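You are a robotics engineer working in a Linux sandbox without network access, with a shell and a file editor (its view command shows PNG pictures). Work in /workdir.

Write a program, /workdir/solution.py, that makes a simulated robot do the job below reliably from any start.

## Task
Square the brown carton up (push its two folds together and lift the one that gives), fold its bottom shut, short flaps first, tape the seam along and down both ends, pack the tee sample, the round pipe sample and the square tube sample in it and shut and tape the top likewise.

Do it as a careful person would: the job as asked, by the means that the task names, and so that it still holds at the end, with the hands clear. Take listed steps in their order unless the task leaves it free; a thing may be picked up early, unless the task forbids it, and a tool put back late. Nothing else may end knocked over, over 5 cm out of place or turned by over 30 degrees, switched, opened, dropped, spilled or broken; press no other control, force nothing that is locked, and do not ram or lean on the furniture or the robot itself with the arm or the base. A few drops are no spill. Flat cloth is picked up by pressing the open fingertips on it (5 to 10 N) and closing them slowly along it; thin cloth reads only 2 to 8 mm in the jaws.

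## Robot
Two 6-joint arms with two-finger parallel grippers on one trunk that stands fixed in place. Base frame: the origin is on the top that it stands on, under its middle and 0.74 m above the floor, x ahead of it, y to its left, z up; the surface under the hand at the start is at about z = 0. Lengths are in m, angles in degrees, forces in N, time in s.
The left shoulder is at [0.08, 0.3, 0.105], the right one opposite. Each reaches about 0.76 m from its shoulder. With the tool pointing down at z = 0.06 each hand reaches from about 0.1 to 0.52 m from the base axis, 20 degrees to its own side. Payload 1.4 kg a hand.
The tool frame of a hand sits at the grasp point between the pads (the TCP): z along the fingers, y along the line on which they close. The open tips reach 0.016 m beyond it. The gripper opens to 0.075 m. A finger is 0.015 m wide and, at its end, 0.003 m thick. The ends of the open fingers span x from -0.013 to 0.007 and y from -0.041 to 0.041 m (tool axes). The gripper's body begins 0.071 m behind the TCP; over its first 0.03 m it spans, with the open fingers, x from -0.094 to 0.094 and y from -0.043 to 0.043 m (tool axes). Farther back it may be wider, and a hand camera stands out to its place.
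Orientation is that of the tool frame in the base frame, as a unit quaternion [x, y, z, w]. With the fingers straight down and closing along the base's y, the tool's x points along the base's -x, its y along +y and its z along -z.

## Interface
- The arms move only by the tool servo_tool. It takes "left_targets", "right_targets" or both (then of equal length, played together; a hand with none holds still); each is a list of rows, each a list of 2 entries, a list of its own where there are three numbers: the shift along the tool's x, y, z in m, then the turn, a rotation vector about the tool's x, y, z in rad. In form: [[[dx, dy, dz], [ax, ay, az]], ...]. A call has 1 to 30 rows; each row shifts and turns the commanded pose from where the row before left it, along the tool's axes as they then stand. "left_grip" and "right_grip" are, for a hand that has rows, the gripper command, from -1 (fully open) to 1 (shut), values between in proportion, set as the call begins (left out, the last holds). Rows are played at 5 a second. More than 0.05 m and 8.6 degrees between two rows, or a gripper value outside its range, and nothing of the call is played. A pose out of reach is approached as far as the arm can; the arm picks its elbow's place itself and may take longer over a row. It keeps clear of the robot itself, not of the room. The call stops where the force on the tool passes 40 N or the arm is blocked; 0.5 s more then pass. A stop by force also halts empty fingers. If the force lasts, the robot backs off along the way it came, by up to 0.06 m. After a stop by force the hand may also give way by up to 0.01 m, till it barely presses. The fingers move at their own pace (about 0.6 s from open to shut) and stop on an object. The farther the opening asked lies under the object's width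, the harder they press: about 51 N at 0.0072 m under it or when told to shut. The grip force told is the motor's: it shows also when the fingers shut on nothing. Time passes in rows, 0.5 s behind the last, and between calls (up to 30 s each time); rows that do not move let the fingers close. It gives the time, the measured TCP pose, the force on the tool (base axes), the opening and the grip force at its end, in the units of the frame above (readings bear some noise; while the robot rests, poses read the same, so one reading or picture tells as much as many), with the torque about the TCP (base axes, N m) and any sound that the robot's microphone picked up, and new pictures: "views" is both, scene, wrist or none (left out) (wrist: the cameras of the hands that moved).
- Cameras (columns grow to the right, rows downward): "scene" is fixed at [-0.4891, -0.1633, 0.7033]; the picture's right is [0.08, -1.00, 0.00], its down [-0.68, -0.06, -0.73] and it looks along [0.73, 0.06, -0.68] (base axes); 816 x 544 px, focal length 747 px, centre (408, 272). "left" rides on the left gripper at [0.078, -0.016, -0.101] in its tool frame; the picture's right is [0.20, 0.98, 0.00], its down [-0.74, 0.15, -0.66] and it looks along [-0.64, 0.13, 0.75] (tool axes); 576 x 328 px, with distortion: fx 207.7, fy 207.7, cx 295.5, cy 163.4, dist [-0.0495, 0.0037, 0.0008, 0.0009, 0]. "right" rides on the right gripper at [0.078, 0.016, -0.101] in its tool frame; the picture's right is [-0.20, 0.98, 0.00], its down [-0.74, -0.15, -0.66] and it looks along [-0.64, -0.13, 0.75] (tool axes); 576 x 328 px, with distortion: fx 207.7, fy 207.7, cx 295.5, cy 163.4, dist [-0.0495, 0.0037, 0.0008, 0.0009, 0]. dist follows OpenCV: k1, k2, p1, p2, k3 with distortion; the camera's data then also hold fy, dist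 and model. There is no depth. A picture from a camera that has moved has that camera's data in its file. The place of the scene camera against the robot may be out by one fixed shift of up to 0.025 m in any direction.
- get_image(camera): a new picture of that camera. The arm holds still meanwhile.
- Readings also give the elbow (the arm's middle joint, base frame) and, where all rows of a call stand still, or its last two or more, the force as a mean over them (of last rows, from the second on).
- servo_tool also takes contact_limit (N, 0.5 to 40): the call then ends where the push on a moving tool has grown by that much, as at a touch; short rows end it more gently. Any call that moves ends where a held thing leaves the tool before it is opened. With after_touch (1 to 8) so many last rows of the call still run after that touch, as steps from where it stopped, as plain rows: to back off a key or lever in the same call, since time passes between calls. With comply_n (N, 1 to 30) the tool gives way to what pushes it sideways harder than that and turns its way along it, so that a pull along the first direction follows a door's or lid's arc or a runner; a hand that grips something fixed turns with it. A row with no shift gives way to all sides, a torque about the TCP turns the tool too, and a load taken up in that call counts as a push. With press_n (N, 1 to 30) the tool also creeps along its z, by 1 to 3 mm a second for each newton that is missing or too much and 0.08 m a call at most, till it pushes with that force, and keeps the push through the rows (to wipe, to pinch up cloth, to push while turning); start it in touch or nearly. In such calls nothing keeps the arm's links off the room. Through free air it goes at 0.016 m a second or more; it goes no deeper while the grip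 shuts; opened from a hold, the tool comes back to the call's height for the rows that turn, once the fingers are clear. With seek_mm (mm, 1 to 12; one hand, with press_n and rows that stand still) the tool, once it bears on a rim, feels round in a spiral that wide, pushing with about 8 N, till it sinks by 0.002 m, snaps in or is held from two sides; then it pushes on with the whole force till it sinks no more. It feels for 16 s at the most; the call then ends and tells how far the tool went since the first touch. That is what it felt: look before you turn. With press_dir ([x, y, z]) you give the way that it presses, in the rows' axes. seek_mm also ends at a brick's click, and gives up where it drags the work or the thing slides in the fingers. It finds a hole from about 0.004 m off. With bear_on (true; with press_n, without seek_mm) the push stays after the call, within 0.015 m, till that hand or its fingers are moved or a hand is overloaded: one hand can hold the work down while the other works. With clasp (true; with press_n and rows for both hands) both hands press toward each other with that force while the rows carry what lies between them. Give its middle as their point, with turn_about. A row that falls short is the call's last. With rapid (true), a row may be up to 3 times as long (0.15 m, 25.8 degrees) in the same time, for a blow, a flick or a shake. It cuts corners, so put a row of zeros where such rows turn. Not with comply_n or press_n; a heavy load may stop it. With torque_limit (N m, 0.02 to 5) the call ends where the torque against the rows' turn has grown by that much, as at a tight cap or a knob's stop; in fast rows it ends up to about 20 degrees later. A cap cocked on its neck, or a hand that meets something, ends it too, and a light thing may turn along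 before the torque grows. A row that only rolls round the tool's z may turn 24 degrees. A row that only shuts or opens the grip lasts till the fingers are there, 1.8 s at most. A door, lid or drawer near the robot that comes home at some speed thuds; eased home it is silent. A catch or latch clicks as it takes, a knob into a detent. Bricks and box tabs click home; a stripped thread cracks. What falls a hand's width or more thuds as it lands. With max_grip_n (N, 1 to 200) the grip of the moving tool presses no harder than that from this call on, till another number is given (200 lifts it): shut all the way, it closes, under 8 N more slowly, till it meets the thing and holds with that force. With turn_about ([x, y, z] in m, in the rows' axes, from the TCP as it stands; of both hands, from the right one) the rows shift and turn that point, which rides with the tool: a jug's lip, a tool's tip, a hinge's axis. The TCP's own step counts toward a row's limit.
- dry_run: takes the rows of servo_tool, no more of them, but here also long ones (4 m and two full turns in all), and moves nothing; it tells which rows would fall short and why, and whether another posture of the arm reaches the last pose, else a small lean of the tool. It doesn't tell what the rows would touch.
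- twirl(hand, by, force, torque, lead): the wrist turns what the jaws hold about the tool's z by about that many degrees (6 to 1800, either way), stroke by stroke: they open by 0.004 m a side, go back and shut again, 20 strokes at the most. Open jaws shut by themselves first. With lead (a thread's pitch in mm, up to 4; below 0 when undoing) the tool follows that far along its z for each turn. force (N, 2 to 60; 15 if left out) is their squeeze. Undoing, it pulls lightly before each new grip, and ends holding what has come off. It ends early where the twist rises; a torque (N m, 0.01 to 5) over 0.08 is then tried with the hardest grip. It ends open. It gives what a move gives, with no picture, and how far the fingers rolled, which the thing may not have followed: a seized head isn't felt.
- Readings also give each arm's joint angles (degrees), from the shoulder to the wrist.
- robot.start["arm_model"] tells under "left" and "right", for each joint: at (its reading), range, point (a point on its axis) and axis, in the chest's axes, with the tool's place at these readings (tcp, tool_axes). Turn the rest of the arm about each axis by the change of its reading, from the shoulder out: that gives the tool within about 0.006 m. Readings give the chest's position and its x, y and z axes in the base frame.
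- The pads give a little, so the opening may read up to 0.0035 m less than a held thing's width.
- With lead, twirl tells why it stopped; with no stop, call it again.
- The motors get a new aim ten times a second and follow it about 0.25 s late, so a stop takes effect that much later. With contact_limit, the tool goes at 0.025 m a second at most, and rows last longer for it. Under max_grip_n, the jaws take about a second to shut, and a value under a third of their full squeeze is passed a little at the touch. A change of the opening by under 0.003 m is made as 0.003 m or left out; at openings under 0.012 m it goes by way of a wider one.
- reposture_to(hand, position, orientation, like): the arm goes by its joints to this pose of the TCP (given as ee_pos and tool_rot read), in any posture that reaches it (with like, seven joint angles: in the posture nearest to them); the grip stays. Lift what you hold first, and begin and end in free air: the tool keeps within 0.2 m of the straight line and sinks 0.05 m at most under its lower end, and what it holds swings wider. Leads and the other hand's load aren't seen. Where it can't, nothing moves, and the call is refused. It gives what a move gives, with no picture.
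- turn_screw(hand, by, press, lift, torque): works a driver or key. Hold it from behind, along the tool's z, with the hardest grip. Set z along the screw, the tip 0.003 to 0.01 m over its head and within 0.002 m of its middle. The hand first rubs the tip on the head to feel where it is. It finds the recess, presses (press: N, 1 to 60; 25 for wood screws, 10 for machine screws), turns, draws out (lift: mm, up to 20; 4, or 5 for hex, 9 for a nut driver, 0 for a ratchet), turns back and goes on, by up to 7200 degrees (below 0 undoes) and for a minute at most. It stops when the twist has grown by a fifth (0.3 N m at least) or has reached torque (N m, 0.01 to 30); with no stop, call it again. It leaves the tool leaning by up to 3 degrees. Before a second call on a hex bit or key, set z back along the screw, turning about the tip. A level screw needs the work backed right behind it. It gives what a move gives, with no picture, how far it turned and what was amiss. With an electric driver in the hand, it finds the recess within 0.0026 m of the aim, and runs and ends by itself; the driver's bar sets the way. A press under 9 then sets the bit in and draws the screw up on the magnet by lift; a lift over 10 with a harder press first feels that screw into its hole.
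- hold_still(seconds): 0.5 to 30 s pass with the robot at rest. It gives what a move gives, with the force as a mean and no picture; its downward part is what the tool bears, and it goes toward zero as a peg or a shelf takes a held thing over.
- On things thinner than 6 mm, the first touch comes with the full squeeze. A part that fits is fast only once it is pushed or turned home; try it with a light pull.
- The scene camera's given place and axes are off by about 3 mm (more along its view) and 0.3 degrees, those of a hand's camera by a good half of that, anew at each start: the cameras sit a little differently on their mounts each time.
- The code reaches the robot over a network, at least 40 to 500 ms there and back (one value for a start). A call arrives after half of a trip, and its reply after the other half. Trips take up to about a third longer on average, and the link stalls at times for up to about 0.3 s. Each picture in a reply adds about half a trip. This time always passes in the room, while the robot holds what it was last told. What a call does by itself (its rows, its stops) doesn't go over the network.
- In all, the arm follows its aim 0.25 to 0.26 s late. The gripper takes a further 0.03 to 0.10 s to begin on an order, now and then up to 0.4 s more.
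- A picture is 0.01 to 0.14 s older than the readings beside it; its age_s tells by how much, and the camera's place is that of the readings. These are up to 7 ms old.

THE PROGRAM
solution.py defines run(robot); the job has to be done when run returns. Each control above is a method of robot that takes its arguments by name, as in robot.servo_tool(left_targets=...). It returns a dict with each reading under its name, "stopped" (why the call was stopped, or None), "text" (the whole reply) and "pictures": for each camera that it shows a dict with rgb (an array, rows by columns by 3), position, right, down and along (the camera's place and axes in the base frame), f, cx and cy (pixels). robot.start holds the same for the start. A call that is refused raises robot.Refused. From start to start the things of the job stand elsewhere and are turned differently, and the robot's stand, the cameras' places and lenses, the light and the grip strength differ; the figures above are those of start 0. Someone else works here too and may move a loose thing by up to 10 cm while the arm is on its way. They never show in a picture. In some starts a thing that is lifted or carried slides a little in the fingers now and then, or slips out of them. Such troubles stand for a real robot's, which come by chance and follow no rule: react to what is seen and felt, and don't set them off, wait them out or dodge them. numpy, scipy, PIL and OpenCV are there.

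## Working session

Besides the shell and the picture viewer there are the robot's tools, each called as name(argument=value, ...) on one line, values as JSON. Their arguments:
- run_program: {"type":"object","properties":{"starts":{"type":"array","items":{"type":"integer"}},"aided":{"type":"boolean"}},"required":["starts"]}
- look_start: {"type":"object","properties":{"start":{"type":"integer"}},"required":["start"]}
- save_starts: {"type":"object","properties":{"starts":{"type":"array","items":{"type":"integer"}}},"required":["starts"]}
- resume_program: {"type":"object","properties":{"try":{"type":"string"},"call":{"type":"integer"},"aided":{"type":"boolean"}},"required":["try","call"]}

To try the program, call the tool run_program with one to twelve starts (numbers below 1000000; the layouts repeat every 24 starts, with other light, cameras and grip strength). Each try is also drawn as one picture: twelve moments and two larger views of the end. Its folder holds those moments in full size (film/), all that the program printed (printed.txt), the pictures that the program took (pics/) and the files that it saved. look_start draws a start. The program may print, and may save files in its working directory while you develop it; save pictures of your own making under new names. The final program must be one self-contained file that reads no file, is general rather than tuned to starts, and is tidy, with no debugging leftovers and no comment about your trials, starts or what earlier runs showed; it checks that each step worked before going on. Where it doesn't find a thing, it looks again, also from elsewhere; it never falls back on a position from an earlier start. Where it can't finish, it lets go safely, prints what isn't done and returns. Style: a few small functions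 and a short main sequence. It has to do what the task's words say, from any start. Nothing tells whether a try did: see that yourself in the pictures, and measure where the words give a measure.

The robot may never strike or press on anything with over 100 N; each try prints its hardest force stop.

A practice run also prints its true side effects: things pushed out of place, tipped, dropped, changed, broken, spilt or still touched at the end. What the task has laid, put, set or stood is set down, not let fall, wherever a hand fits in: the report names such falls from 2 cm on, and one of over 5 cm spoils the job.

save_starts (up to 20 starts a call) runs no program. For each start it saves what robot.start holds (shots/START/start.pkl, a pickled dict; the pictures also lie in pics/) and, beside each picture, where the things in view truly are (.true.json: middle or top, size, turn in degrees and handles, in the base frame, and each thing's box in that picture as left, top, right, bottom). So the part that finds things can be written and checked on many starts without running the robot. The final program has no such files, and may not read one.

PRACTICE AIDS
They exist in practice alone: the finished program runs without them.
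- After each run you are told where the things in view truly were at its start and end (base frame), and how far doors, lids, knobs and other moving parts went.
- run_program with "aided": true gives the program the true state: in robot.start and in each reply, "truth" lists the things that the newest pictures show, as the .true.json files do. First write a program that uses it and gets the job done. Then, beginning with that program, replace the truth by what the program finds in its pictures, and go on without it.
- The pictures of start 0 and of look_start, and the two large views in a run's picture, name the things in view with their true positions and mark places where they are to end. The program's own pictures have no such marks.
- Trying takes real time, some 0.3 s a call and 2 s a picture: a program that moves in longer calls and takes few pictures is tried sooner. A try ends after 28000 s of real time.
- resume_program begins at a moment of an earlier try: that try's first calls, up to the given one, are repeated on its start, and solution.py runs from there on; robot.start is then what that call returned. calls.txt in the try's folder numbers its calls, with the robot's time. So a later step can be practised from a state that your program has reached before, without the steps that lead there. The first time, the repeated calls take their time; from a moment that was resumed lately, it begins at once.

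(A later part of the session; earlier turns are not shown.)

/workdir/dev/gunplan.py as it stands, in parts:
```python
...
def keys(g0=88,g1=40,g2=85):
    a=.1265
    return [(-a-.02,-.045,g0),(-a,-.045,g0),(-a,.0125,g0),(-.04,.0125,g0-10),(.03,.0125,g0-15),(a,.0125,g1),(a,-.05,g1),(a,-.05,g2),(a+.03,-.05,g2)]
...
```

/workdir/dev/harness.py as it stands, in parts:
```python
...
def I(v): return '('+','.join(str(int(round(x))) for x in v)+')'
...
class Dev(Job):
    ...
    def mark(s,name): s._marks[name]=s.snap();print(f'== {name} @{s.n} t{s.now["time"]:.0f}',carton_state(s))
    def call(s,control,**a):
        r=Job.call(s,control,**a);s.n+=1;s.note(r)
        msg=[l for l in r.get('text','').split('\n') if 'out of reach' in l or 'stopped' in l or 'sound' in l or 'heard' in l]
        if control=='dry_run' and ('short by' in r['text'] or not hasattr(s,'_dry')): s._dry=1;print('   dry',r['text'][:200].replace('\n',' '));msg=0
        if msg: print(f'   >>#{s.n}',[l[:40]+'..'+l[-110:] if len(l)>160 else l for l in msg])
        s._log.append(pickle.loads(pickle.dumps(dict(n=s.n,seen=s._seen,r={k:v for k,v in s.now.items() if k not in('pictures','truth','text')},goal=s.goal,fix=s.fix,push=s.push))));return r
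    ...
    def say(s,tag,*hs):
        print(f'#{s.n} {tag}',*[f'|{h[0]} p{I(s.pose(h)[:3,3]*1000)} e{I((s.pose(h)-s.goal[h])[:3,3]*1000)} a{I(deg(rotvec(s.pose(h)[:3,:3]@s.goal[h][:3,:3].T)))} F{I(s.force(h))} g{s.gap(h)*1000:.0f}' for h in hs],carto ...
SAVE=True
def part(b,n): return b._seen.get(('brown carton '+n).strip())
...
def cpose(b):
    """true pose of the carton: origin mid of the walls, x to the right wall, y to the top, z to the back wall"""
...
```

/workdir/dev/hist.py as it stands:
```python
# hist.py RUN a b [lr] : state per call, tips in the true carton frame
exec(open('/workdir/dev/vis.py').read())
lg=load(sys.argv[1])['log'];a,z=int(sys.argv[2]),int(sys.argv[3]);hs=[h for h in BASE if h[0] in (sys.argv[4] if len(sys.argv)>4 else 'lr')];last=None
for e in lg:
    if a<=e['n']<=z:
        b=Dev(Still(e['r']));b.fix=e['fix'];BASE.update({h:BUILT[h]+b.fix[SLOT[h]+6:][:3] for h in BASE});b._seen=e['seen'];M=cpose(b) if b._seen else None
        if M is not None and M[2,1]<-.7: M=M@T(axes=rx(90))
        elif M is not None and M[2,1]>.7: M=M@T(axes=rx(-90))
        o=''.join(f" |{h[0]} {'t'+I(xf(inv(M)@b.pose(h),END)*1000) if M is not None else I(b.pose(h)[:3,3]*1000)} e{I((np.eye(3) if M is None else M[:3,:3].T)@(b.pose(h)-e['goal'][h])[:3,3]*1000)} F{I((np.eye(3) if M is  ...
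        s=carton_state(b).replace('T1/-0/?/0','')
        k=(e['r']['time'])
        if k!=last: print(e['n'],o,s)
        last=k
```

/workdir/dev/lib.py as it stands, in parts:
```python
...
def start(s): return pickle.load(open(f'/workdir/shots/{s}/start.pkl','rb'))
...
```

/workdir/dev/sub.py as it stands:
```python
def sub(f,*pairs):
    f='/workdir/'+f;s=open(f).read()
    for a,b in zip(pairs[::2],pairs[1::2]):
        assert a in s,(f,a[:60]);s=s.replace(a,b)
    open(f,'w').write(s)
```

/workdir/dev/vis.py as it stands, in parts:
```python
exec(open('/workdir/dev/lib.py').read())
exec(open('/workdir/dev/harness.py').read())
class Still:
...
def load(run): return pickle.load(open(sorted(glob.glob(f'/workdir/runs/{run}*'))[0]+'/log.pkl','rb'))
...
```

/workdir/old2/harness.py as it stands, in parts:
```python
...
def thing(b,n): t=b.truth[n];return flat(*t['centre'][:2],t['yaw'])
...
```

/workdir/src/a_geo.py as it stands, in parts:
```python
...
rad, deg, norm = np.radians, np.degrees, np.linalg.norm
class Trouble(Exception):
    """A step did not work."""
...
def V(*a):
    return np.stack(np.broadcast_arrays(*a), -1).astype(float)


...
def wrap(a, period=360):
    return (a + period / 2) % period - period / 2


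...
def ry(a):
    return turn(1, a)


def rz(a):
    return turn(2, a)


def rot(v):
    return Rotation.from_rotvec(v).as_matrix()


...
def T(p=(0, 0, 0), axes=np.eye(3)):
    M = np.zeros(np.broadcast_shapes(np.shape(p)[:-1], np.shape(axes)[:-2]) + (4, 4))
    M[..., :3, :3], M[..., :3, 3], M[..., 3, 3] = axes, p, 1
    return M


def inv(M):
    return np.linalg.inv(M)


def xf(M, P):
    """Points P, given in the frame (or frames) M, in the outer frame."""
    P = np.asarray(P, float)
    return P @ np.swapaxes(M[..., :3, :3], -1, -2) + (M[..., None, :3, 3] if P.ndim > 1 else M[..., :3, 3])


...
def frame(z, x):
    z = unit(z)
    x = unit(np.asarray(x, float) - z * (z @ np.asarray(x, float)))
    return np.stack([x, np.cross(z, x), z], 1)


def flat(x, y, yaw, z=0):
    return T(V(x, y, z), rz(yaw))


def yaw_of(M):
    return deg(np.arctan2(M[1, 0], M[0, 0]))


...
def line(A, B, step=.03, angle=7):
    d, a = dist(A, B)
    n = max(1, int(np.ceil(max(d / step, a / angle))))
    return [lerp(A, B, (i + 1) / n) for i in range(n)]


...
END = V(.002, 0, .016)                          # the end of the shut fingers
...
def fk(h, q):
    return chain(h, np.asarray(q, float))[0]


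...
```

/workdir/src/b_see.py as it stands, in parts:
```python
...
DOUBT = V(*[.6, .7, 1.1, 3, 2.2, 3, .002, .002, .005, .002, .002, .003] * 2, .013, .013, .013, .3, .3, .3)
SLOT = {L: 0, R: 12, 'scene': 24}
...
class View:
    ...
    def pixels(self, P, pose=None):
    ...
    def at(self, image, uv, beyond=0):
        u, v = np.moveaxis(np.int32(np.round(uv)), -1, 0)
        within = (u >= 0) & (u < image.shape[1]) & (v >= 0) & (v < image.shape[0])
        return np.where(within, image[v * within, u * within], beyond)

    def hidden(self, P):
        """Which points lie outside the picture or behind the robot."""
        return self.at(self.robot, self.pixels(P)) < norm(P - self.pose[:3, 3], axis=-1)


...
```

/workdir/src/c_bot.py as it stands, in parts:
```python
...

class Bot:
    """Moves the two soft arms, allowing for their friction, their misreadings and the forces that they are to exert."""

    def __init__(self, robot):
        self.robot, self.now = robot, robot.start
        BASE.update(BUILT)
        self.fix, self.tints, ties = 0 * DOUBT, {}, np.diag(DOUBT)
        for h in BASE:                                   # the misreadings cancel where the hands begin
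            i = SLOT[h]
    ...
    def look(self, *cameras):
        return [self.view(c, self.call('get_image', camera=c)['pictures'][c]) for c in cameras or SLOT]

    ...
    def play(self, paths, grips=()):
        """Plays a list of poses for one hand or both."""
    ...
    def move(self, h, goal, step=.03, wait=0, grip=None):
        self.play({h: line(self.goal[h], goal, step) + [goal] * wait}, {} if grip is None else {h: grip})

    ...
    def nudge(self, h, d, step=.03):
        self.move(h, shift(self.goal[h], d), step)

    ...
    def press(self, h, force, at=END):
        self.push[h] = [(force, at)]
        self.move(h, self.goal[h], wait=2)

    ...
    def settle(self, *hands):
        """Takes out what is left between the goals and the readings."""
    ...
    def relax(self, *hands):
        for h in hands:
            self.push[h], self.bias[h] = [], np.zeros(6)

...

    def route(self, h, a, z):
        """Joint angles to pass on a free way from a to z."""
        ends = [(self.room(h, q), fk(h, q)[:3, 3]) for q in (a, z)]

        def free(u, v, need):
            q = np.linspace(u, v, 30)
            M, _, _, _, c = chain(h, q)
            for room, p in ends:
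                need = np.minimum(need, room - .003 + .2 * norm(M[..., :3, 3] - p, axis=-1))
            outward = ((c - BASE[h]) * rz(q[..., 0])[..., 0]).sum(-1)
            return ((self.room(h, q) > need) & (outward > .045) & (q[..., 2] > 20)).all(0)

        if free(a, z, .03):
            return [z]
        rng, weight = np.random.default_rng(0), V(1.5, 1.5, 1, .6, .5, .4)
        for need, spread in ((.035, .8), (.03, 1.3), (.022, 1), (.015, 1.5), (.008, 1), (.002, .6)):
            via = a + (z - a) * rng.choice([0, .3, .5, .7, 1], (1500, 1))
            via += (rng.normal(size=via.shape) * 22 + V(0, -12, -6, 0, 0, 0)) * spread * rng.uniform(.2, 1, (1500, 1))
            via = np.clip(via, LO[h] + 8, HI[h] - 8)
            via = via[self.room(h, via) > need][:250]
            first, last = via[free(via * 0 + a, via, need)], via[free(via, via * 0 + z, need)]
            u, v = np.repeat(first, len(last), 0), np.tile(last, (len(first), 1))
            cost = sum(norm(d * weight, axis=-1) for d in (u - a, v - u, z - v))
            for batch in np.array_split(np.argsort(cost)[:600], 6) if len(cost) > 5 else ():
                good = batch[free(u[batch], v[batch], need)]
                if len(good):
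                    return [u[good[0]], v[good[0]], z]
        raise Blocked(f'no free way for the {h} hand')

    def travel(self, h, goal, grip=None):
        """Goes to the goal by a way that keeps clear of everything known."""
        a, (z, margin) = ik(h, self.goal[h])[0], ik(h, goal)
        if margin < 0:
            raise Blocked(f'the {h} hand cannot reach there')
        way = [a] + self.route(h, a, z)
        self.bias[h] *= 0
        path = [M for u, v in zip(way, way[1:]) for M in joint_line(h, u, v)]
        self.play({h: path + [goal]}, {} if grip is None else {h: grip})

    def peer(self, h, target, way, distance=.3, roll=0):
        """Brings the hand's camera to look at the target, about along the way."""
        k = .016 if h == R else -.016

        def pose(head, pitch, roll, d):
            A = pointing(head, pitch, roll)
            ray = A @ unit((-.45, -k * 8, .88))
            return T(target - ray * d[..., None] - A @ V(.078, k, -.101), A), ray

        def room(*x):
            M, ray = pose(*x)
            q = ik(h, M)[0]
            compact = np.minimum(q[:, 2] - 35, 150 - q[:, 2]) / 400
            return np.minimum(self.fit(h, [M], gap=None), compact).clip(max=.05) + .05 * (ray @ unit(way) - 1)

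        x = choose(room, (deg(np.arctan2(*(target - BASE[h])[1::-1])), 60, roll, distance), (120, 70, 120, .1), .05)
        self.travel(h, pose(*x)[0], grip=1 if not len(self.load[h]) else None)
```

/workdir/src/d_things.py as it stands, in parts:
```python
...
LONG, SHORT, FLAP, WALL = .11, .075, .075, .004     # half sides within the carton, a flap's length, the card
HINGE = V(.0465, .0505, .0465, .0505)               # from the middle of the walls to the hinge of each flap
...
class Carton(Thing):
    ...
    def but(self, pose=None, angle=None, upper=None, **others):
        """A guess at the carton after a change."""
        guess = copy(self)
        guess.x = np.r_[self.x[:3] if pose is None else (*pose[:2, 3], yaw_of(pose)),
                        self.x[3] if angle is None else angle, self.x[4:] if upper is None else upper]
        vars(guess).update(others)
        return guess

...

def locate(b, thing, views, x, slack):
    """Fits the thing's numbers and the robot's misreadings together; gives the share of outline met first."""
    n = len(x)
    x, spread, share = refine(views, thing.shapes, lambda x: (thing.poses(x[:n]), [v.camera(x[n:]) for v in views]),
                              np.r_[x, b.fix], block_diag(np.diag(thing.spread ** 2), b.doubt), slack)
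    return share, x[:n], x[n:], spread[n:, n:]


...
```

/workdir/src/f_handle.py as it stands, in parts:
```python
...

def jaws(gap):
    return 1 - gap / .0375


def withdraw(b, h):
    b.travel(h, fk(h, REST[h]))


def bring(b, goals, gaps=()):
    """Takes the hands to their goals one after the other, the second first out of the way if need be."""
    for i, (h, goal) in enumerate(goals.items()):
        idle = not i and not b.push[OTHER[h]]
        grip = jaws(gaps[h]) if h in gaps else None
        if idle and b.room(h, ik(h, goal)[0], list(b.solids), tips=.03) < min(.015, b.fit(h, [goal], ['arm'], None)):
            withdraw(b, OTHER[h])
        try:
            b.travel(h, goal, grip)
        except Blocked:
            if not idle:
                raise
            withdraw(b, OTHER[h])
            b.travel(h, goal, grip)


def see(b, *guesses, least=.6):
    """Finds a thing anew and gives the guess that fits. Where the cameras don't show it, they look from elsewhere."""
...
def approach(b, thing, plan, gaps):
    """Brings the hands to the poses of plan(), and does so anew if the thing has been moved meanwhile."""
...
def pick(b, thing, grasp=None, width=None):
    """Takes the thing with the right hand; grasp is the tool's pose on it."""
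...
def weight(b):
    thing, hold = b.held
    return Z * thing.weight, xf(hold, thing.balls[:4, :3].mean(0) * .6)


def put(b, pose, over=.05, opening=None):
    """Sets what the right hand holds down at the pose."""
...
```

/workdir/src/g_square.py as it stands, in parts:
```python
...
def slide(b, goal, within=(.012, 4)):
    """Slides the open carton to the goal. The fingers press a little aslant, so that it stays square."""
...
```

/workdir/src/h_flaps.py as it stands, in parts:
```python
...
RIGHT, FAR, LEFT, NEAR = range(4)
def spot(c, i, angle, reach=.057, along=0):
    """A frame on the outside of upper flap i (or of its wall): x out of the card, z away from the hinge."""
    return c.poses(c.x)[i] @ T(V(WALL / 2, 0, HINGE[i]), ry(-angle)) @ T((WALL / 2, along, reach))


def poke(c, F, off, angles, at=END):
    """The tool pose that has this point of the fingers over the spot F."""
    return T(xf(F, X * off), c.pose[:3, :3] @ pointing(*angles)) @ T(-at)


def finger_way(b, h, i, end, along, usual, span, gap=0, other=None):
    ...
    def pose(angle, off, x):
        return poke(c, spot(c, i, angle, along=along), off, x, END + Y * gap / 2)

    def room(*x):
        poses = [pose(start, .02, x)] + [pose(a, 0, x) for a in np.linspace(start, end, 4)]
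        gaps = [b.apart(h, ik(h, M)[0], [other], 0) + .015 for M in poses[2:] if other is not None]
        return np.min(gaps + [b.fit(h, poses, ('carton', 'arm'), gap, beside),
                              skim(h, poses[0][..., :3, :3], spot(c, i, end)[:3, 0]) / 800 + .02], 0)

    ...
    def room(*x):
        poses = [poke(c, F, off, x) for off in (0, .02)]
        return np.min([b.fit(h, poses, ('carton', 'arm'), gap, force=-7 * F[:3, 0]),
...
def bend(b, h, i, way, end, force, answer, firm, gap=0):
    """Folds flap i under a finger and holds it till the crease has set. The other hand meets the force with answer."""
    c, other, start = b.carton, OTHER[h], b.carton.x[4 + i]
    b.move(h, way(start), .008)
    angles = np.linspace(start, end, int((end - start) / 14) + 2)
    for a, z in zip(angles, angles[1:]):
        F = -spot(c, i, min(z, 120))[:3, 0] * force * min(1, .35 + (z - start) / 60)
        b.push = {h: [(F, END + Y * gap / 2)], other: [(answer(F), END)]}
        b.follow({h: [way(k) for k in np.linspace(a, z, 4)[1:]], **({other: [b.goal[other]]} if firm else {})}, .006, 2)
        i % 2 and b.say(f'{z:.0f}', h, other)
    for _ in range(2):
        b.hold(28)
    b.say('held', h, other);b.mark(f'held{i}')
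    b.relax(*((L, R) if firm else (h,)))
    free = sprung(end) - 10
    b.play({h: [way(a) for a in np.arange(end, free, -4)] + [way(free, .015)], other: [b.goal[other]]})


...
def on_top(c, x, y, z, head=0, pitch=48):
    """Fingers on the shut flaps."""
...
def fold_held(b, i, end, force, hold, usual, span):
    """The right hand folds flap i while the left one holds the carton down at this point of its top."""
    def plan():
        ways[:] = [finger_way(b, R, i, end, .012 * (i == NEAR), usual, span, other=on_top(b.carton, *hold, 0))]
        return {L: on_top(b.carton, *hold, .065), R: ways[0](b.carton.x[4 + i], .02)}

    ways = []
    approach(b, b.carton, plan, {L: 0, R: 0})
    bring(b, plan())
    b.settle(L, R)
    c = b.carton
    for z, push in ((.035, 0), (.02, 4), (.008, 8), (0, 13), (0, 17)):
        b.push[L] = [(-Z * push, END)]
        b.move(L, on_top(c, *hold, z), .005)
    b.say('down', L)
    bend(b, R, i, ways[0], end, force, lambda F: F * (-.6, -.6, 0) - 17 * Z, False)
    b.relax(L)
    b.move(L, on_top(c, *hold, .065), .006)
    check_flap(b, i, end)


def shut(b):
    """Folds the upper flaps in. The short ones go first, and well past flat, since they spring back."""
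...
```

```bash
cd /workdir && python3 dev/hist.py 075 330 338 l | cut -c1-150;  python3 dev/hist.py 075 354 366 | cut -c1-200; python3 dev/hist.py 075 424 432 l | cut -c1-150
```

```text
330  |l t(-98,0,123) e(0,-1,2) F(3,0,5) g0 W87.5 B96/70/0/0 T1/-0/0/1 C(296,-192,127)(-50,0,-90)
331  |l t(-96,-2,80) e(2,-3,-10) F(9,-3,6) g0 W87.5 B96/70/0/0 T1/-0/0/1 C(296,-192,127)(-50,0,-90)
333  |l t(-109,3,49) e(-9,1,-26) F(8,-3,7) g0 W87.5 B96/70/0/0 T1/-0/0/1 C(296,-192,127)(-50,0,-90)
335  |l t(-110,3,48) e(-11,1,-16) F(4,0,11) g0 W87.5 B96/70/0/0 T1/-0/0/1 C(296,-192,126)(-50,0,-90)
336  |l t(-110,2,46) e(-12,1,-10) F(2,0,16) g0 W87.5 B96/70/0/0 T1/-0/0/1 C(296,-192,126)(-50,0,-90)
337  |l t(-112,1,45) e(-13,0,-11) F(0,0,19) g0 W87.5 B96/70/0/0 T1/-0/0/1 C(296,-192,126)(-50,0,-90)
354  |l t(-114,1,43) e(-14,0,-13) F(2,0,18) g0 |r t(86,7,-6) e(1,4,-2) F(-3,2,4) g0 W87.5 B96/157/0/0 T1/-0/0/1 C(296,-193,126)(-50,0,-90)
356  |l t(-114,1,43) e(-15,0,-13) F(1,0,18) g0 |r t(57,4,69) e(1,0,1) F(-2,-4,-5) g0 W87.5 B96/95/0/0 T1/-0/0/1 C(296,-193,126)(-50,0,-90)
358  |l t(-101,2,124) e(-3,1,3) F(-8,5,-9) g0 |r t(56,2,68) e(0,-3,0) F(-1,-4,-5) g0 W87.5 B96/95/0/0 T1/-0/0/1 C(296,-193,127)(-50,0,-90)
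362  |l t(-102,2,123) e(-4,1,2) F(-8,4,-8) g0 |r t(-40,-102,33) e(-7,-5,-2) F(1,-1,4) g0 W87.5 B96/95/0/0 T1/-0/0/1 C(296,-193,127)(-50,0,-90)
363  |l t(-43,53,110) e(-5,3,2) F(1,-2,4) g40 |r t(-20,-131,34) e(-7,-5,-1) F(1,-1,3) g0 W87.5 B96/95/0/-0 T1/-0/0/1 C(316,-179,127)(-60,0,-90)
424  |l t(-42,34,123) e(-2,-1,2) F(-7,3,-6) g0 W90.3 B95/95/0/53 T1/-0/1/-0 C(312,-199,127)(-52,0,-90)
425  |l t(-40,36,119) e(0,1,-2) F(-11,0,-9) g0 W90.3 B95/95/0/53 T1/-0/1/-0 C(312,-199,127)(-52,0,-90)
426  |l t(-41,36,119) e(-1,1,-2) F(-5,0,-4) g0 W90.3 B95/95/0/53 T1/-0/1/-0 C(312,-199,127)(-52,0,-90)
427  |l t(-27,52,77) e(6,1,-14) F(13,-5,8) g0 W87.4 B95/95/0/55 T1/-0/1/-0 C(300,-205,127)(-46,0,-90)
428  |l t(-29,62,65) e(2,4,-11) F(8,-4,11) g0 W87.4 B95/95/1/62 T1/-0/1/-0 C(295,-208,126)(-45,0,-90)
429  |l t(-29,59,57) e(2,2,-7) F(5,-2,12) g0 W87.4 B95/95/1/80 T1/-0/1/0 C(295,-208,126)(-45,0,-90)
430  |l t(-31,58,51) e(0,1,-5) F(3,-1,16) g0 W87.4 B95/95/1/90 T1/-0/1/0 C(296,-208,126)(-45,0,-90)
431  |l t(-32,58,49) e(-1,1,-6) F(-4,1,16) g0 W87.4 B95/95/1/90 T1/-0/1/0 C(296,-208,126)(-45,0,-90)
432  |l t(-33,56,49) e(-1,4,-7) F(0,1,18) g0 W87.4 B95/95/7/90 T1/-0/0/4 C(299,-204,126)(-45,0,-90)
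```

```bash
cd /workdir
ls runs | tail -22; ls runs/061_start12 runs/061_start12/pics | head -40; grep -v '^ *$' runs/061_start12/printed.txt | cut -c1-170 | tail -50
```

```text
065_start12
065_start19
065_start22
065_start23
066_start0
066_start12
066_start16
066_start19
066_start22
067_start0
067_start12
067_start17
067_start2
068_start12
068_start2
069_start12
070_start12
071_start12
072_start12
073_start12
074_start12
075_start12
runs/061_start12:
calls.txt
film
film.png
log.pkl
pics
printed.txt
solution.py

runs/061_start12/pics:
356_scene.json
356_scene.png
404_scene.json
404_scene.png
420_scene.json
420_scene.png
421_left.json
421_left.png
423_right.json
423_right.png
#300 hold t537 |l p(269,-156,198) e(-4,7,-5) a(1,1,0) F(-1,-1,21) g42 W87.4 B90/90/90/90 T1/?/1/1 C(309,-197,126)(-48,0,-90)
#305 near (-140,-60,94)(0, 0) ro(-143,-1,-58) err(-4,-5,-1) F(-7,-1,-1) 1/1 C(309,-197,126)(-48,0,-90)
   >>#306 ['heard: rip']
#306 press (-143,-60,94)(7, 0) ro(-137,1,-59) err(-6,-4,2) F(-3,0,-6) 1/1 C(309,-197,126)(-48,0,-90)
#307 press (-137,-60,94)(7, 0) ro(-135,1,-60) err(-6,-4,2) F(-14,0,-1) 1/1 C(309,-197,126)(-48,0,-90)
   >>#308 ['heard: rip']
#308 up (-135,-22,92)(7, 0) ro(-134,0,-25) err(-7,-3,0) F(-9,3,-9) 1/1 C(309,-197,126)(-48,0,-90)
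#309 up (-135,-16,90)(6, 0) ro(-136,1,-18) err(-6,-2,0) F(-7,2,-8) 1/1 C(309,-197,126)(-48,0,-90)
#310 up (-135,-12,90)(6, 0) ro(-136,1,-16) err(-6,-3,-1) F(-7,4,-11) 1/1 C(309,-197,126)(-48,0,-90)
#311 up (-135,-8,90)(6, 0) ro(-136,1,-12) err(-6,-3,0) F(-4,2,-10) 1/1 C(309,-196,126)(-48,0,-90)
   >>#312 ['heard: rip']
#312 up (-135,-4,90)(6, 0) ro(-131,-1,-2) err(-5,-2,1) F(-4,3,-6) 1/1 C(309,-196,126)(-48,0,-90)
#313 up (-135,0,90)(6, 0) ro(-103,0,1) err(-5,-3,1) F(-3,2,-4) 1/1 C(309,-196,126)(-48,0,-90)
   >>#314 ['heard: rip']
#314 top (-99,6,80)(0, 9) ro(-82,1,7) err(0,0,-1) F(-2,2,10) 1/1 C(309,-196,126)(-48,0,-90)
#315 top (-73,7,72)(0, 11) ro(-74,-2,11) err(2,4,-1) F(-4,1,10) 1/1 C(309,-196,126)(-48,0,-90)
#316 free t565 |l p(339,-131,238) e(7,1,9) a(-1,-1,3) F(-7,8,-8) g0 W87.4 B90/90/90/90 T1/?/?/-3 C(305,-200,126)(-48,0,-90)
#321 side t570 |l p(331,-133,198) e(0,-1,-5) a(0,1,0) F(1,-2,17) g0 W87.4 B90/90/90/90 T1/?/4/-3 C(306,-200,126)(-48,0,-90)
   >>#322 ['heard: rip, rip, rip']
#322 top (-25,11,66)(0, 10) ro(-26,-3,18) err(0,7,-6) F(-4,-1,9) /-2 C(306,-199,126)(-48,0,-90)
#323 top (25,18,62)(0, 10) ro(27,1,15) err(-3,9,-4) F(-3,1,6) /-2 C(306,-199,126)(-48,0,-90)
#324 top (70,15,60)(0, 10) ro(64,3,12) err(-4,8,-2) F(-3,-3,7) /-2 C(306,-199,126)(-48,0,-90)
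#325 edge (80,12,58)(0, 9) ro(74,2,12) err(-4,8,-3) F(-4,-2,9) /-2 C(306,-199,126)(-48,0,-90)
#326 edge (88,12,58)(0, 9) ro(79,2,12) err(-3,9,-2) F(-3,-2,4) /-2 C(306,-199,126)(-48,0,-90)
#327 edge (96,12,58)(0, 9) ro(86,2,13) err(-2,8,-3) F(-5,-2,1) /-2 C(306,-199,126)(-48,0,-90)
#328 edge (104,12,58)(0, 9) ro(95,3,13) err(-2,7,-4) F(-4,-2,1) /-2 C(306,-199,126)(-48,0,-90)
   >>#329 ['heard: snap']
#329 edge (112,12,58)(0, 9) ro(102,3,13) err(-1,7,-4) F(-3,-2,0) /-2 C(306,-199,126)(-48,0,-90)
#330 edge (120,12,58)(0, 9) ro(110,3,13) err(-2,7,-4) F(-5,-1,1) /-2 C(306,-199,126)(-48,0,-90)
#331 edge (128,12,58)(0, 9) ro(134,2,4) err(-2,6,-4) F(-1,-3,-2) /-2 C(307,-199,126)(-48,0,-90)
#332 corner (134,-12,40)(0, 0) ro(136,-2,-12) err(2,7,-7) F(-1,-2,0) /-2 C(307,-199,126)(-48,0,-90)
#333 wall (134,-14,38)(-7, 0) ro(122,3,-9) err(5,7,-6) F(3,-3,0) /-1 C(307,-198,126)(-48,0,-90)
#334 wall (122,-14,38)(-7, 0) ro(112,6,-8) err(6,6,-6) F(12,1,-1) /-0 C(317,-202,126)(-44,0,-90)
   >>#335 ['heard: rip']
#335 down (112,-35,38)(-7, 0) ro(106,2,-30) err(5,6,-6) F(11,0,0) /-0 C(323,-204,126)(-41,0,-90)
#336 down (106,-60,38)(-7, 0) ro(103,2,-57) err(5,6,-7) F(6,2,0) 1/? C(327,-204,126)(-40,0,-90)
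#337 tilt (106,-60,46)(-6, 0) ro(103,1,-58) err(4,6,-5) F(7,4,-8) 1/? C(327,-204,126)(-40,0,-90)
   >>#338 ['heard: snap']
#338 tilt (106,-60,54)(-6, 0) ro(105,-1,-58) err(3,8,-6) F(9,6,-7) 1/? C(327,-204,126)(-40,0,-90)
#339 off (131,-60,54)(0, 0) ro(132,-2,-61) err(0,9,-6) F(-4,-1,-9) 1/? C(327,-204,126)(-40,0,-90)
#340 off (131,50,60)(0, 0) ro(138,-3,51) err(2,10,-6) F(0,4,-10) 1/? C(327,-204,126)(-40,0,-90)
#343 up (106,60,80)(0, 0) ro(110,-4,68) err(-1,10,-11) F(2,0,-11) 1/? C(321,-192,126)(-38,0,-90)
view 0.061 1.0
#352 end t629 W87.5 B90/90/90/90 T1/0/1/-0 C(321,-192,126)(-38,0,-90)
{'name': 'red tape gun', 'centre': [0.466, -0.483, 0.029], 'size': [0.307, 0.125, 0.058], 'yaw': 46.0, 'tilt': 0, 'foot_top_z': [0.0, 0.058], 'handles': [[0.413, -0.562, 
view 0.002 0.86
END call 354
```

```bash
cd /workdir && python3 - <<'E'
import cv2,numpy as np,glob
d='runs/061_start12/pics/'
def crop(f,c,w,z):
    im=cv2.imread(d+f);return cv2.resize(cv2.getRectSubPix(im,w,c),None,fx=z,fy=z,interpolation=cv2.INTER_CUBIC)
a=[crop(f,(500,240),(192,164),3) for f in('356_scene.png','404_scene.png','420_scene.png')]
b=[cv2.resize(cv2.imread(d+f),None,fx=1.5,fy=1.5) for f in('421_left.png','423_right.png')]
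cv2.imwrite('viz/a.png',np.vstack([np.hstack(a),np.hstack(b)]))
E
sed -n 1,12p runs/061_start12/calls.txt | cut -c1-200; grep -n -i 'tape\|strip' runs/061_start12/log.pkl -c; python3 - <<'E'
import pickle
s=pickle.load(open('/workdir/shots/12/start.pkl','rb'));print(s.keys());print(s['text'][:1500] if 'text' in s else '')
import json,glob
for f in glob.glob('/workdir/shots/12/pics/*scene.true.json'): print(open(f).read()[:3000])
E
```

```text
1 6.7 s servo_tool
2 7.8 s servo_tool
3 9.6 s servo_tool
4 10.9 s servo_tool
5 11.9 s servo_tool
6 12.8 s servo_tool
7 13.8 s servo_tool
8 15.0 s servo_tool
9 16.3 s servo_tool
10 17.3 s servo_tool
11 18.2 s servo_tool
12 19.2 s servo_tool
303
dict_keys(['stopped', 'text', 'time', 'left_ee_pos', 'left_tool_rot', 'left_wrist_force', 'left_moment', 'left_finger_gap', 'left_gripper_force', 'left_joint angles', 'left_elbow', 'right_ee_pos', 'right_tool_rot', 'right_wrist_force', 'right_moment', 'right_finger_gap', 'right_gripper_force', 'right_joint angles', 'right_elbow', 'chest position', 'chest axes', 'pictures', 'arm_model'])
time: 0.0
left_ee_pos: [0.3872, 0.2168, 0.1188]
left_tool_rot: [-0.006, 1.0, -0.007, -0.006]
left_wrist_force: [-0.7, -0.4, -0.3]
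left_moment: [-0.02, 0.04, -0.02]
left_finger_gap: 0.0749
left_gripper_force: 0.1
left_joint angles: [12.2, 24.8, 0.0, 75.9, 79.8, 89.1, 12.9]
left_elbow: [0.188, 0.272, 0.3449]
right_ee_pos: [0.3989, -0.2936, 0.1211]
right_tool_rot: [0.002, 1.0, 0.006, -0.01]
right_wrist_force: [-0.1, -0.3, -0.2]
right_moment: [0.03, -0.03, 0.0]
right_finger_gap: 0.0749
right_gripper_force: 0.0
right_joint angles: [0.6, 26.0, 0.0, 73.6, 81.4, 89.3, 0.9]
right_elbow: [0.1959, -0.299, 0.342]
chest position: [0.0001, 0.0001, 0.105]
chest axes: [[1.0, 0.0, 0.0], [0.0, 1.0, 0.0], [0.0, 0.0, 1.0]]
{"time_s": 0.0, "things": [{"name": "tee sample", "centre": [0.763, -0.298, 0.018], "size": [0.08, 0.048, 0.036], "yaw": 95.0, "tilt": 0, "foot_top_z": [0.0, 0.036], "box": [417, 133, 439, 151]}, {"name": "brown carton inside", "top": [0.145, -0.155, 0.079], "size": [0.208, 0.138], "yaw": -72.0}, {"name": "round pipe sample", "centre": [0.749, -0.124, 0.019], "size": [0.048, 0.048, 0.038], "yaw": 77.0, "tilt": 0, "foot_top_z": [0.0, 0.038], "box": [369, 135, 379, 152]}, {"name": "square tube sample", "centre": [0.68, -0.454, 0.015], "size": [0.09, 0.03, 0.03], "yaw": -110.0, "tilt": 0, "foot_top_z": [0.0, 0.03], "box": [480, 146, 517, 168]}, {"name": "brown carton back top flap", "centre": [0.318, -0.257, 0.011], "handles": [[0.346, -0.248, 0.011]], "moves": "turns", "axis": [-0.3, 0.95, 0.0], "pivot": [0.282, -0.269, 0.011], "now": 0.0, "shut_open": [90.0, 0.0], "box": [393, 258, 466, 309]}, {"name": "brown carton back wall", "centre": [0.233, -0.284, 0.011], "moves": "turns", "axis": [-0.95, -0.3, 0.0], "pivot": [0.267, -0.389, 0.009], "now": 178.0, "shut_open": [90.0, 0.0], "box": [405, 278, 514, 347]}, {"name": "red tape gun", "centre": [0.471, -0.48, 0.029], "size": [0.307, 0.125, 0.058], "yaw":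 50.0, "tilt": 0, "foot_top_z": [0.0, 0.058], "handles": [[0.424, -0.563, 0.029]], "box": [483, 167, 588, 244]}, {"name": "leaflet", "centre": [0.466, 0.017, 0.133], "size": [0.42, 0.193, 0.265], "yaw": -43.0, "tilt": 0, "foot_top_z": [0.0, 0.265], "box": [219, 102, 405, 323]}, {"name": "brown carton front top flap", "centre": [0.273, -0.114, 0.002], "handles": [[0.301, -0.105, 0.002]], "moves": "turns", "axis": [0.3, -0.95, 0.0], "pivot": [0.236, -0.126, 0.002], "now": 0.0, "shut_open": [90.0, 0.0], "box": [338, 286, 406, 335]}, {"name": "brown carton back bottom flap", "centre": [0.149, -0.311, 0.011], "handles": [[0.131, -0.354, 0.011]], "moves": "turns", "axis": [0.3, -0.95, 0.0], "pivot": [0.185, -0.299, 0.011], "now": 0.0, "shut_open": [90.0, 0.0], "box": [426, 311, 529, 375]}, {"name": "brown carton left top flap", "centre": [0.258, -0.082, 0.008], "handles": [[0.287, -0.073, 0.008]], "moves": "turns", "axis": [-0.3, 0.95, -0.03], "pivot": [0.222, -0.094, 0.008], "now": 0.0, "shut_open": [90.0, 0.0], "box": [339, 286, 405, 336]}, {"name": "brown carton left wall", "centre": [0.177, -0.108, 0.008], "moves": "turns", "axis": [-0.95, -0.3, 0.0], "pivot": [0.2, -0.179, 0.009], "now": 2.0, "shut_open": [90.0, 0.0], "box": [344, 311, 424, 372]}, {"name": "brown carton front bottom flap", "centre": [0.103, -0.168, 0.002], "handles": [[0.064, -0.143, 0.002]], "moves": "turns", "axis": [-0.3, 0.95, 0.0], "pivot": [0.14, -0.157, 0.002], "now": 0.0, "shut_open": [90.0, 0.0], "box": [362, 348, 462, 403]}, {"name": "brown carton left bottom flap", "centre": [0.096, -0.133, 0.008], "handles": [[0.075, -0.165, 0.009]], "moves": "turns", "axis": [0.3, -0.95, 0.03], "pivot": [0.133, -0.122, 0.008], "now": 0.0, "shut_open": [90.0, 0.0], "box": [361, 345, 438, 40
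```

View /workdir/viz/a.png

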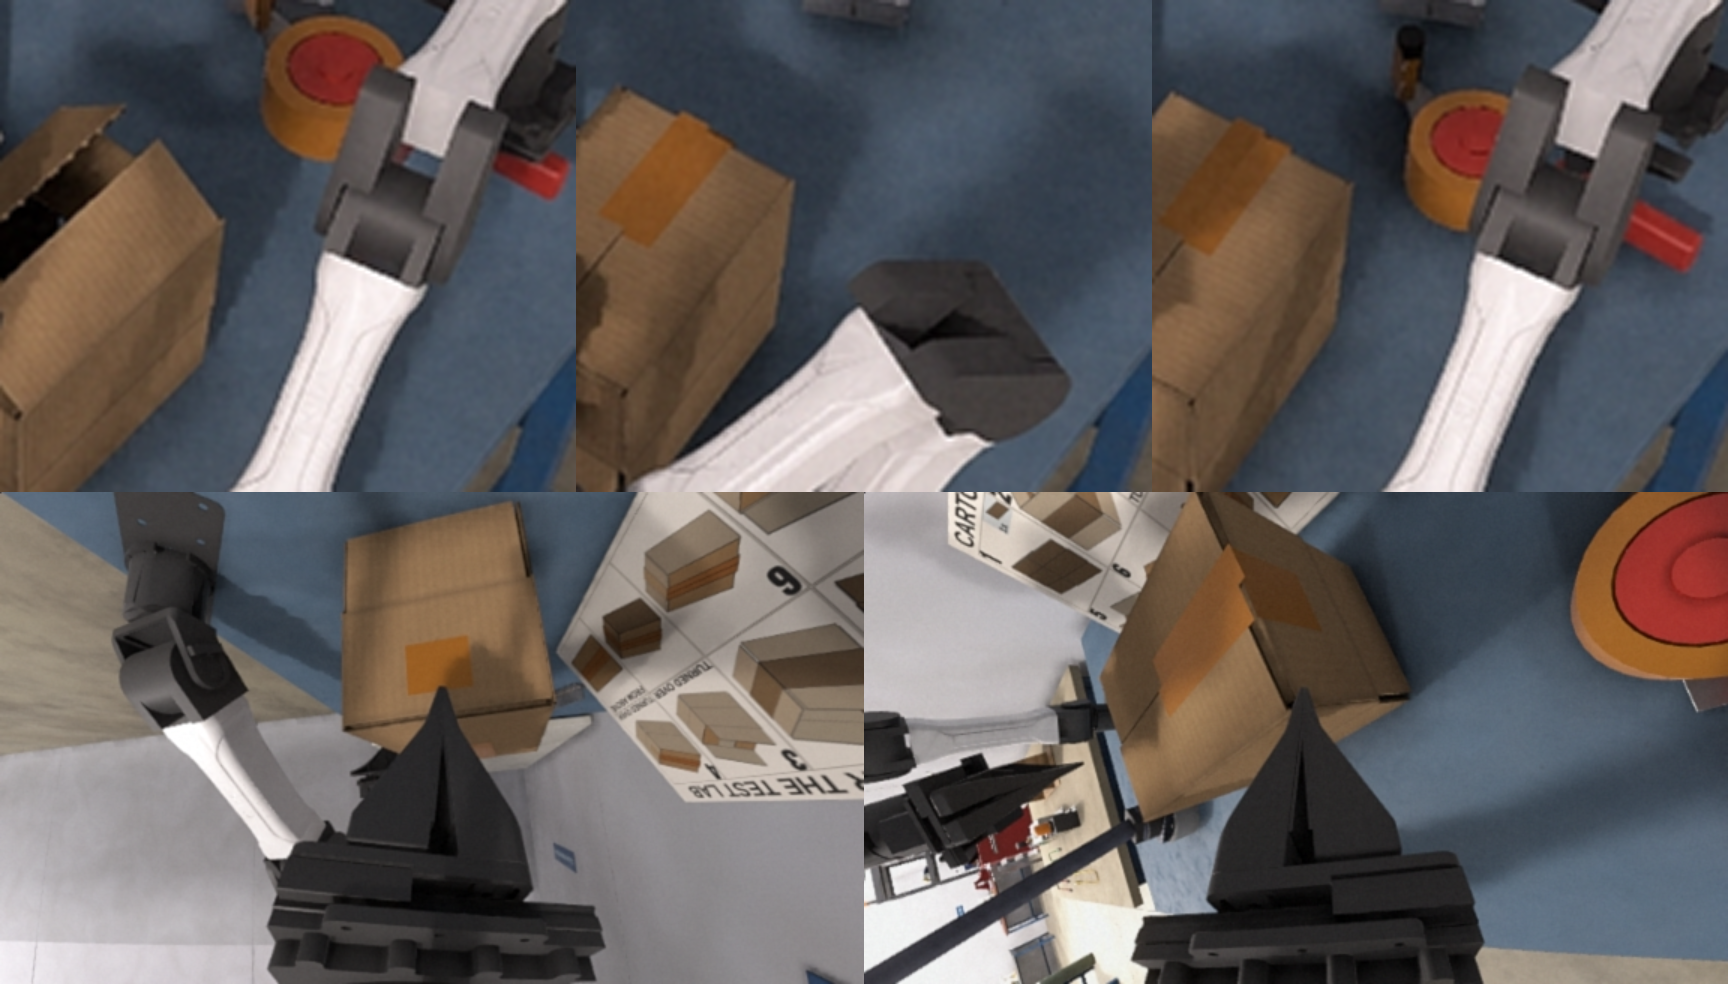

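```bash
cd /workdir && python3 - <<'E'
import sys;sys.path.insert(0,'dev')
from sub import sub
sub('src/c_bot.py',
"def route(self, h, a, z):","def route(self, h, a, z, gap):",
"ends = [(self.room(h, q), fk(h, q)[:3, 3]) for q in (a, z)]","ends = [(self.room(h, q, gap=gap), fk(h, q)[:3, 3]) for q in (a, z)]",
"((self.room(h, q) > need) &","((self.room(h, q, gap=gap) > need) &",
"via[self.room(h, via) > need]","via[self.room(h, via, gap=gap) > need]",
"def travel(self, h, goal, grip=None):","def travel(self, h, goal, gap=None):",
"self.route(h, a, z)","self.route(h, a, z, gap)",
"self.play({h: path + [goal]}, {} if grip is None else {h: grip})","self.play({h: path + [goal]}, {} if gap is None else {h: jaws(gap)})",
"self.travel(h, pose(*x)[0], grip=1 if not len(self.load[h]) else None)","self.travel(h, pose(*x)[0], None if len(self.load[h]) else 0)",
"class Bot:",'''def jaws(gap):
    return 1 - gap / .0375


class Bot:''')
sub('src/f_handle.py','''def jaws(gap):
    return 1 - gap / .0375


''','',"grip = jaws(gaps[h]) if h in gaps else None","gap = dict(gaps).get(h)","b.travel(h, goal, grip)","b.travel(h, goal, gap)")
sub('src/h_flaps.py',
"return poke(c, spot(c, i, angle, along=along), off, x, END + Y * gap / 2)","return poke(c, spot(c, i, angle, .057 + 2 * off * (gap > 0), along), off, x, END + Y * gap / 2)",
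"""    c = b.carton
    for z, push in""","""    c = b.carton
    b.move(R, ways[0](c.x[4 + i]), .008)
    for z, push in""",
"        i % 2 and b.say(f'{z:.0f}', h, other)\n","",";b.mark(f'held{i}')","")
sub('src/d_things.py',
'''def locate(b, thing''','''class Held(Thing):
    """A thing in a hand that is at a known pose; x is by how much it has slipped and turned there."""
    spread = V(.004, .004, .004, 2.5, 6, 2.5)

    def __init__(self, hand, thing, hold):
        super().__init__(*np.zeros(6))
        self.hand, self.shapes, self.hold = hand, thing.shapes, hold

    def slipped(self, x):
        return T(x[:3], rot(rad(x[3:]))) @ self.hold

    def poses(self, x):
        return np.broadcast_to(self.hand @ self.slipped(x), (len(self.shapes), 4, 4))


def locate(b, thing''',
"""    n = len(x)
    x, spread, share""","""    n, strain = len(x), np.zeros(len(DOUBT))
    for h, pushes in b.push.items():
        strain[SLOT[h]:][:9] = sum(norm(force) for force, _ in pushes) / 15
    doubt = b.doubt + np.diag(DOUBT * strain) ** 2
    x, spread, share""",
"block_diag(np.diag(thing.spread ** 2), b.doubt)","block_diag(np.diag(thing.spread ** 2), doubt)")
open('src/i_tape.py','w').write('''

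# ---------------------------------------------------------------- taping

ROLLER = T((.141, -.05, .029), rz(-5))      # on the gun


def seam(c):
    """The frame of the seam: x runs from the right end, where the tape starts, to the left one."""
    return c.pose @ T(Z * (c.height + HINGE[FAR] + WALL / 2), rz(180))


def gun_at(Q, x, z, slope):
    """The gun with its roller at x and z of the seam Q, and its handle leading and rising by slope."""
    return Q @ T((x, 0, z), ry(-slope) @ frame(Y, -X)) @ inv(ROLLER)


def check_hold(b):
    """Looks how the gun sits in the fingers."""
    load, b.load[R] = b.load[R], np.zeros((0, 4))
    views, b.load[R] = b.look(), load
    held = Held(b.pose(R), *b.held)
    share, x, _, _ = locate(b, held, views, held.x, .02)
    print('#hold', round(share, 2), I(x * V(1000, 1000, 1000, 1, 1, 1)))
    if share < .3 or b.gap(R) < .015:
        raise Trouble('the tape gun has slipped')
    b.held = b.gun, held.slipped(x)


def hold_seam(b):
    """The open left hand presses both long flaps flat."""
    c = b.carton
    b.move(L, on_top(c, -.04, 0, .045, 0, 42), .01)
    for z, force, gap in ((.025, 4, .06), (.01, 10, .049), (0, 15, .042), (0, 19, .042)):
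        b.push[L] = [(-Z * force, END)]
        b.play({L: line(b.goal[L], on_top(c, -.04, 0, z, 0, 45), .004)}, {L: jaws(gap)})
    b.say('hold', L)
    b.carton = see(b, c.but(upper=np.full(4, 90)))


def hold_aside(b):
    """The left hand makes way for the gun, and holds the carton down by its far edge."""
    c = b.carton
    b.relax(L)
    b.move(L, on_top(c, -.04, 0, .03, 0, 45), .01)
    b.move(L, on_top(c, -.025, .058, .03, -33, 45), grip=1)
    b.settle(L)
    b.move(L, on_top(c, -.025, .058, 0, -33, 45), .008)
    b.press(L, -19 * Z)
    b.say('side', L)


def stroke(b):
    """Rolls the tape up the right end, along the seam and down the left end, and tilts the gun to cut it."""
    def roll(x, z, slope, ahead=0, down=0):
        force = Q[:3, 0] * ahead
        b.push = {R: [weight(b), (force - Z * down, roller)], L: [(-.6 * force - 19 * Z, END)]}
        b.play({R: line(b.goal[R], gun_at(Q, x, z, slope) @ inv(hold), .006, 3), L: [b.goal[L]]})
        b.gunsay(Q, (x, z, slope, ahead, down), roller)
        return xf(inv(Q) @ b.pose(R), roller)[::2]

    Q, hold = seam(b.carton), b.held[1]
    roller = xf(hold, ROLLER[:3, 3])
    x, z = roll(-.135, -.06, 94)
    for _ in range(2):
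        x, z = roll(x, -.06, 94, 7)
    roll(x, -.022, 92, 7)
    for z in np.arange(-.016, .03, .004):
        if roll(x, z, 90, 6)[0] > x + .014:
            break
    z = roll(-.1, z + .006, 80, 0, 9)[1]
    z = roll(-.07, z, 72, 0, 11)[1]
    hold_aside(b)
    b.mark('aside')
    for x, slope in ((-.025, 66), (.025, 62), (.06, 60), (.09, 58)):
        z = roll(x, z, slope, 0, 10)[1]
    for x in np.arange(.098, .16, .006):
        x, low = roll(x, z, 56, 0, 8)
        if low < z - .006:
            break
    z -= .0125
    x = roll(x, z - .012, 40)[0]
    for depth in (.014, .014, .035, .06):
        x = roll(x, z - depth, 38, -5)[0]
    for slope in (46, 54, 60, 66, 72):
        roll(x, z - .06, slope, -5)
        if 'snap' in b.now['text']:
            break
    roll(x + .03, z - .06, slope)
    roll(x + .03, .045, 60)
    b.relax(L)
    b.nudge(L, Z * .04, .012)


def bare(b, views):
    """Where the tape belongs, from end to end: 1 where the views show none, 0 where they do, else not a number."""
    Q, leg = seam(b.carton), np.linspace(-.04, -.008, 4)
    P = np.vstack([V(-.114, 0, leg), V(np.linspace(-.1, .1, 17), 0, 0), V(.114, 0, leg[::-1])])
    normals = np.where(P[:, 2:] < 0, X * np.sign(P[:, :1]), Z) @ Q[:3, :3].T
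    across = xf(Q, P + V(-.05, -.01, .01, .05)[:, None, None] * Y)
    votes = []
    for view in views:
        r, _, blue = np.log(cv2.GaussianBlur(view.rgb, (0, 0), 1) + 6).transpose(2, 0, 1)
        tint, rays = view.at(r - blue, view.pixels(across)), view.pose[:3, 3] - across[1]
        clear = ~view.hidden(across) & (tint > .27) & ((rays * normals).sum(1) > .25 * norm(rays, axis=1))
        strip, card = (np.where(clear[k], tint[k], np.nan) for k in ([1, 2], [0, 3]))
        votes.append(np.fmax(*strip) - np.fmin(*card))
    print('#tint', I(np.nan_to_num(np.fmax.reduce(votes), nan=-9.9) * 10))
    return np.heaviside(.25 - np.fmax.reduce(votes), 0)


def taped(b):
    """Whether the tape runs along the seam and down both ends."""
    b.carton = see(b, *[b.carton.but(upper=(94, a, 94, a)) for a in (90, 53)])
    Q, views = seam(b.carton), b.look()
    for h, x, way in ((L, .114, -X - Z * .7), (R, -.114, X - Z * .7), (L, .04, -Z), (R, -.04, -Z)):
        if np.isnan(bare(b, views)[slice(12, None) if h == L else slice(13)]).any():
            with suppress(Blocked):
                b.peer(h, xf(Q, (x, 0, -.02)), Q[:3, :3] @ way, .22)
                views += b.look(h, 'scene')
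    missing = bare(b, views)
    return not np.nansum(missing) and np.isnan(missing).sum() < 4


def tape(b):
    for _ in range(4):
        slide(b, b.station, (.02, 6))
        pick(b, b.gun)
        place = b.gun.pose
        approach(b, b.carton, lambda: {R: gun_at(seam(b.carton), -.16, -.06, 94) @ inv(b.held[1]),
                                       L: on_top(b.carton, -.045, 0, .07, 0, 36)}, {L: .071})
        b.settle(L, R)
        check_hold(b)
        b.gunsay(seam(b.carton), (0,) * 5, xf(b.held[1], ROLLER[:3, 3]))
        b.move(R, gun_at(seam(b.carton), -.16, -.06, 94) @ inv(b.held[1]))
        hold_seam(b)
        b.settle(R)
        b.mark('held')
        stroke(b)
        withdraw(b, L)
        put(b, place)
        b.mark('put')
        if taped(b):
            return
        break
    raise Trouble('the tape does not cover the seam')
''')
sub('dev/harness.py','''SAVE=True''','''    def gunsay(s,Q,a,roller):
        o='';t=s._seen.get('red tape gun');M=cpose(s) if s._seen and 'MOCK' not in globals() else None
        if t and M is not None:
            n=M[:3,2]*np.sign(M[:3,2]@Q[:3,1]);c,h=[(V(*p)-M[:3,3])@n for p in(t['centre'],t['handles'][0])];o=f'Y{(c+1.57*(c-h))*1000:.0f} lean{deg((h-c)/.092):.0f} d{I(Q[:3,:3].T@(t["centre"]-xf(s.pose(R)@s.held[1],Z*.029))*1000)} C{I(xf(inv(Q),M[:3,3])[:2]*1000)}{wrap(yaw_of(M)-yaw_of(Q),180):.0f}'
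        snd=[l for l in s.now.get('text','').split('\\n') if l.startswith('heard')]
        print(f'#{s.n}',I(V(*a)*(1000,1000,1,1,1)),'ro',I(xf(inv(Q)@s.pose(R),roller)*1000),'F',I(Q[:3,:3].T@s.force(R)),o,*[l[7:] for l in snd])
SAVE=True''',"or 'heard' in l]","or ('heard' in l and 'rip' not in l and 'snap' not in l)]")
E
cat > dev/j3.py <<'E'
def job(b):
    b.station=flat(.31,-.2,-50)
    tape(b);b.mark('taped')
E
cat dev/mock_more.py; grep -n "def glance" -A14 src/e_survey.py; grep -n "class Job" -A22 src/e_survey.py
```

```text
def chart(b,views):
    ly=LAYOUT[K%24];g=ly['tape gun'];sq=abs(g[2]-5)<1;n=V(1,0,0) if sq else V(.707,.707,0);u=V(n[1],-n[0],0);v0=.68 if sq else n[:2]@g[:2]+.535;u0=u[:2]@g[:2]
    b.solids['wall']=[solid(T(),[-n],[-v0+.025])];b.bench=solid(T(),[n,-n,u],[v0,.75-v0,u0+.42]);b.bare=(CELLS@n<v0)&(CELLS@n>v0-.75)&(CELLS@u<u0+.42)
    for k,v in ly.items():
        if 'sample' in k or 'insul' in k: b.bare&=norm(CELLS[...,:2]-v[:2],axis=-1)>.045
    b.bare&=outside(CELLS[...,None,:]+Z*.001,.005,b.obstacles(['clutter']))>0
def find_samples(b,views):
    chart(b,views)
    for k in(Tee,Pipe,Tube): t=k(*LAYOUT[K%24][k.name]);t.share=1;b.samples[t.name]=t;b.solids[t.name]=t.solids(t.x)
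G.update(chart=chart,find_samples=find_samples)
_grip=Bot.grip
def grip(s,h,v,**k):
    _grip(s,h,v,**k)
    if v==1 and h==R:
        import inspect;f=inspect.stack()[1].frame.f_locals
        if 'thing' in f: s.now['right_finger_gap']=f.get('width') or f['thing'].width
Bot.grip=grip
19:def glance(b, h, target, slant=.6, distance=.3, roll=0):
20-    """A picture of the target, from above and from the arm's own side."""
21-    b.peer(h, target, unit((target - BASE[h]) * (1, 1, 0)) * slant - Z, distance, roll)
22-    return b.look(h)
23-
24-
25-def chart(b, views):
26-    """Notes where the bench is bare, and takes its far edge behind the leaflet for a wall."""
27-    b.align(views)
28-    b.bare = np.any([(v.at(v.colour, v.pixels(CELLS)) == BENCH) & ~v.hidden(CELLS) for v in views], 0)
29-    broad = cv2.morphologyEx(np.uint8(b.bare), cv2.MORPH_OPEN, np.ones((9, 9))) > 0
30-    if broad.sum() > 400:
31-        normals = rz(b.leaflet.x[2] + np.arange(-25, 26))[:, :, 1]
32-        far = np.percentile(CELLS[broad] @ normals.T, 99.8, axis=0)
33-        i = np.argmin(far - normals @ b.leaflet.pose[:3, 3])
8:class Job(Bot):
9-    """The robot together with what it knows of the things."""
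10-
11-    def __init__(self, robot):
12-        super().__init__(robot)
13-        self.leaflet, self.gun = Leaflet(.45, -.05, -60), Gun(.35, -.4, 0)
14-        self.carton, self.samples = Carton(.2, -.1, -70, 2, 0, 0, 0, 0), {}
15-        self.first, self.held = self.joints(L), None     # held: a thing and its pose in the right hand
16-        self.bare = np.zeros(CELLS.shape[:2], bool)      # the cells that were seen as bare bench
17-
18-
19-def glance(b, h, target, slant=.6, distance=.3, roll=0):
20-    """A picture of the target, from above and from the arm's own side."""
21-    b.peer(h, target, unit((target - BASE[h]) * (1, 1, 0)) * slant - Z, distance, roll)
22-    return b.look(h)
23-
24-
25-def chart(b, views):
26-    """Notes where the bench is bare, and takes its far edge behind the leaflet for a wall."""
27-    b.align(views)
28-    b.bare = np.any([(v.at(v.colour, v.pixels(CELLS)) == BENCH) & ~v.hidden(CELLS) for v in views], 0)
29-    broad = cv2.morphologyEx(np.uint8(b.bare), cv2.MORPH_OPEN, np.ones((9, 9))) > 0
30-    if broad.sum() > 400:
```

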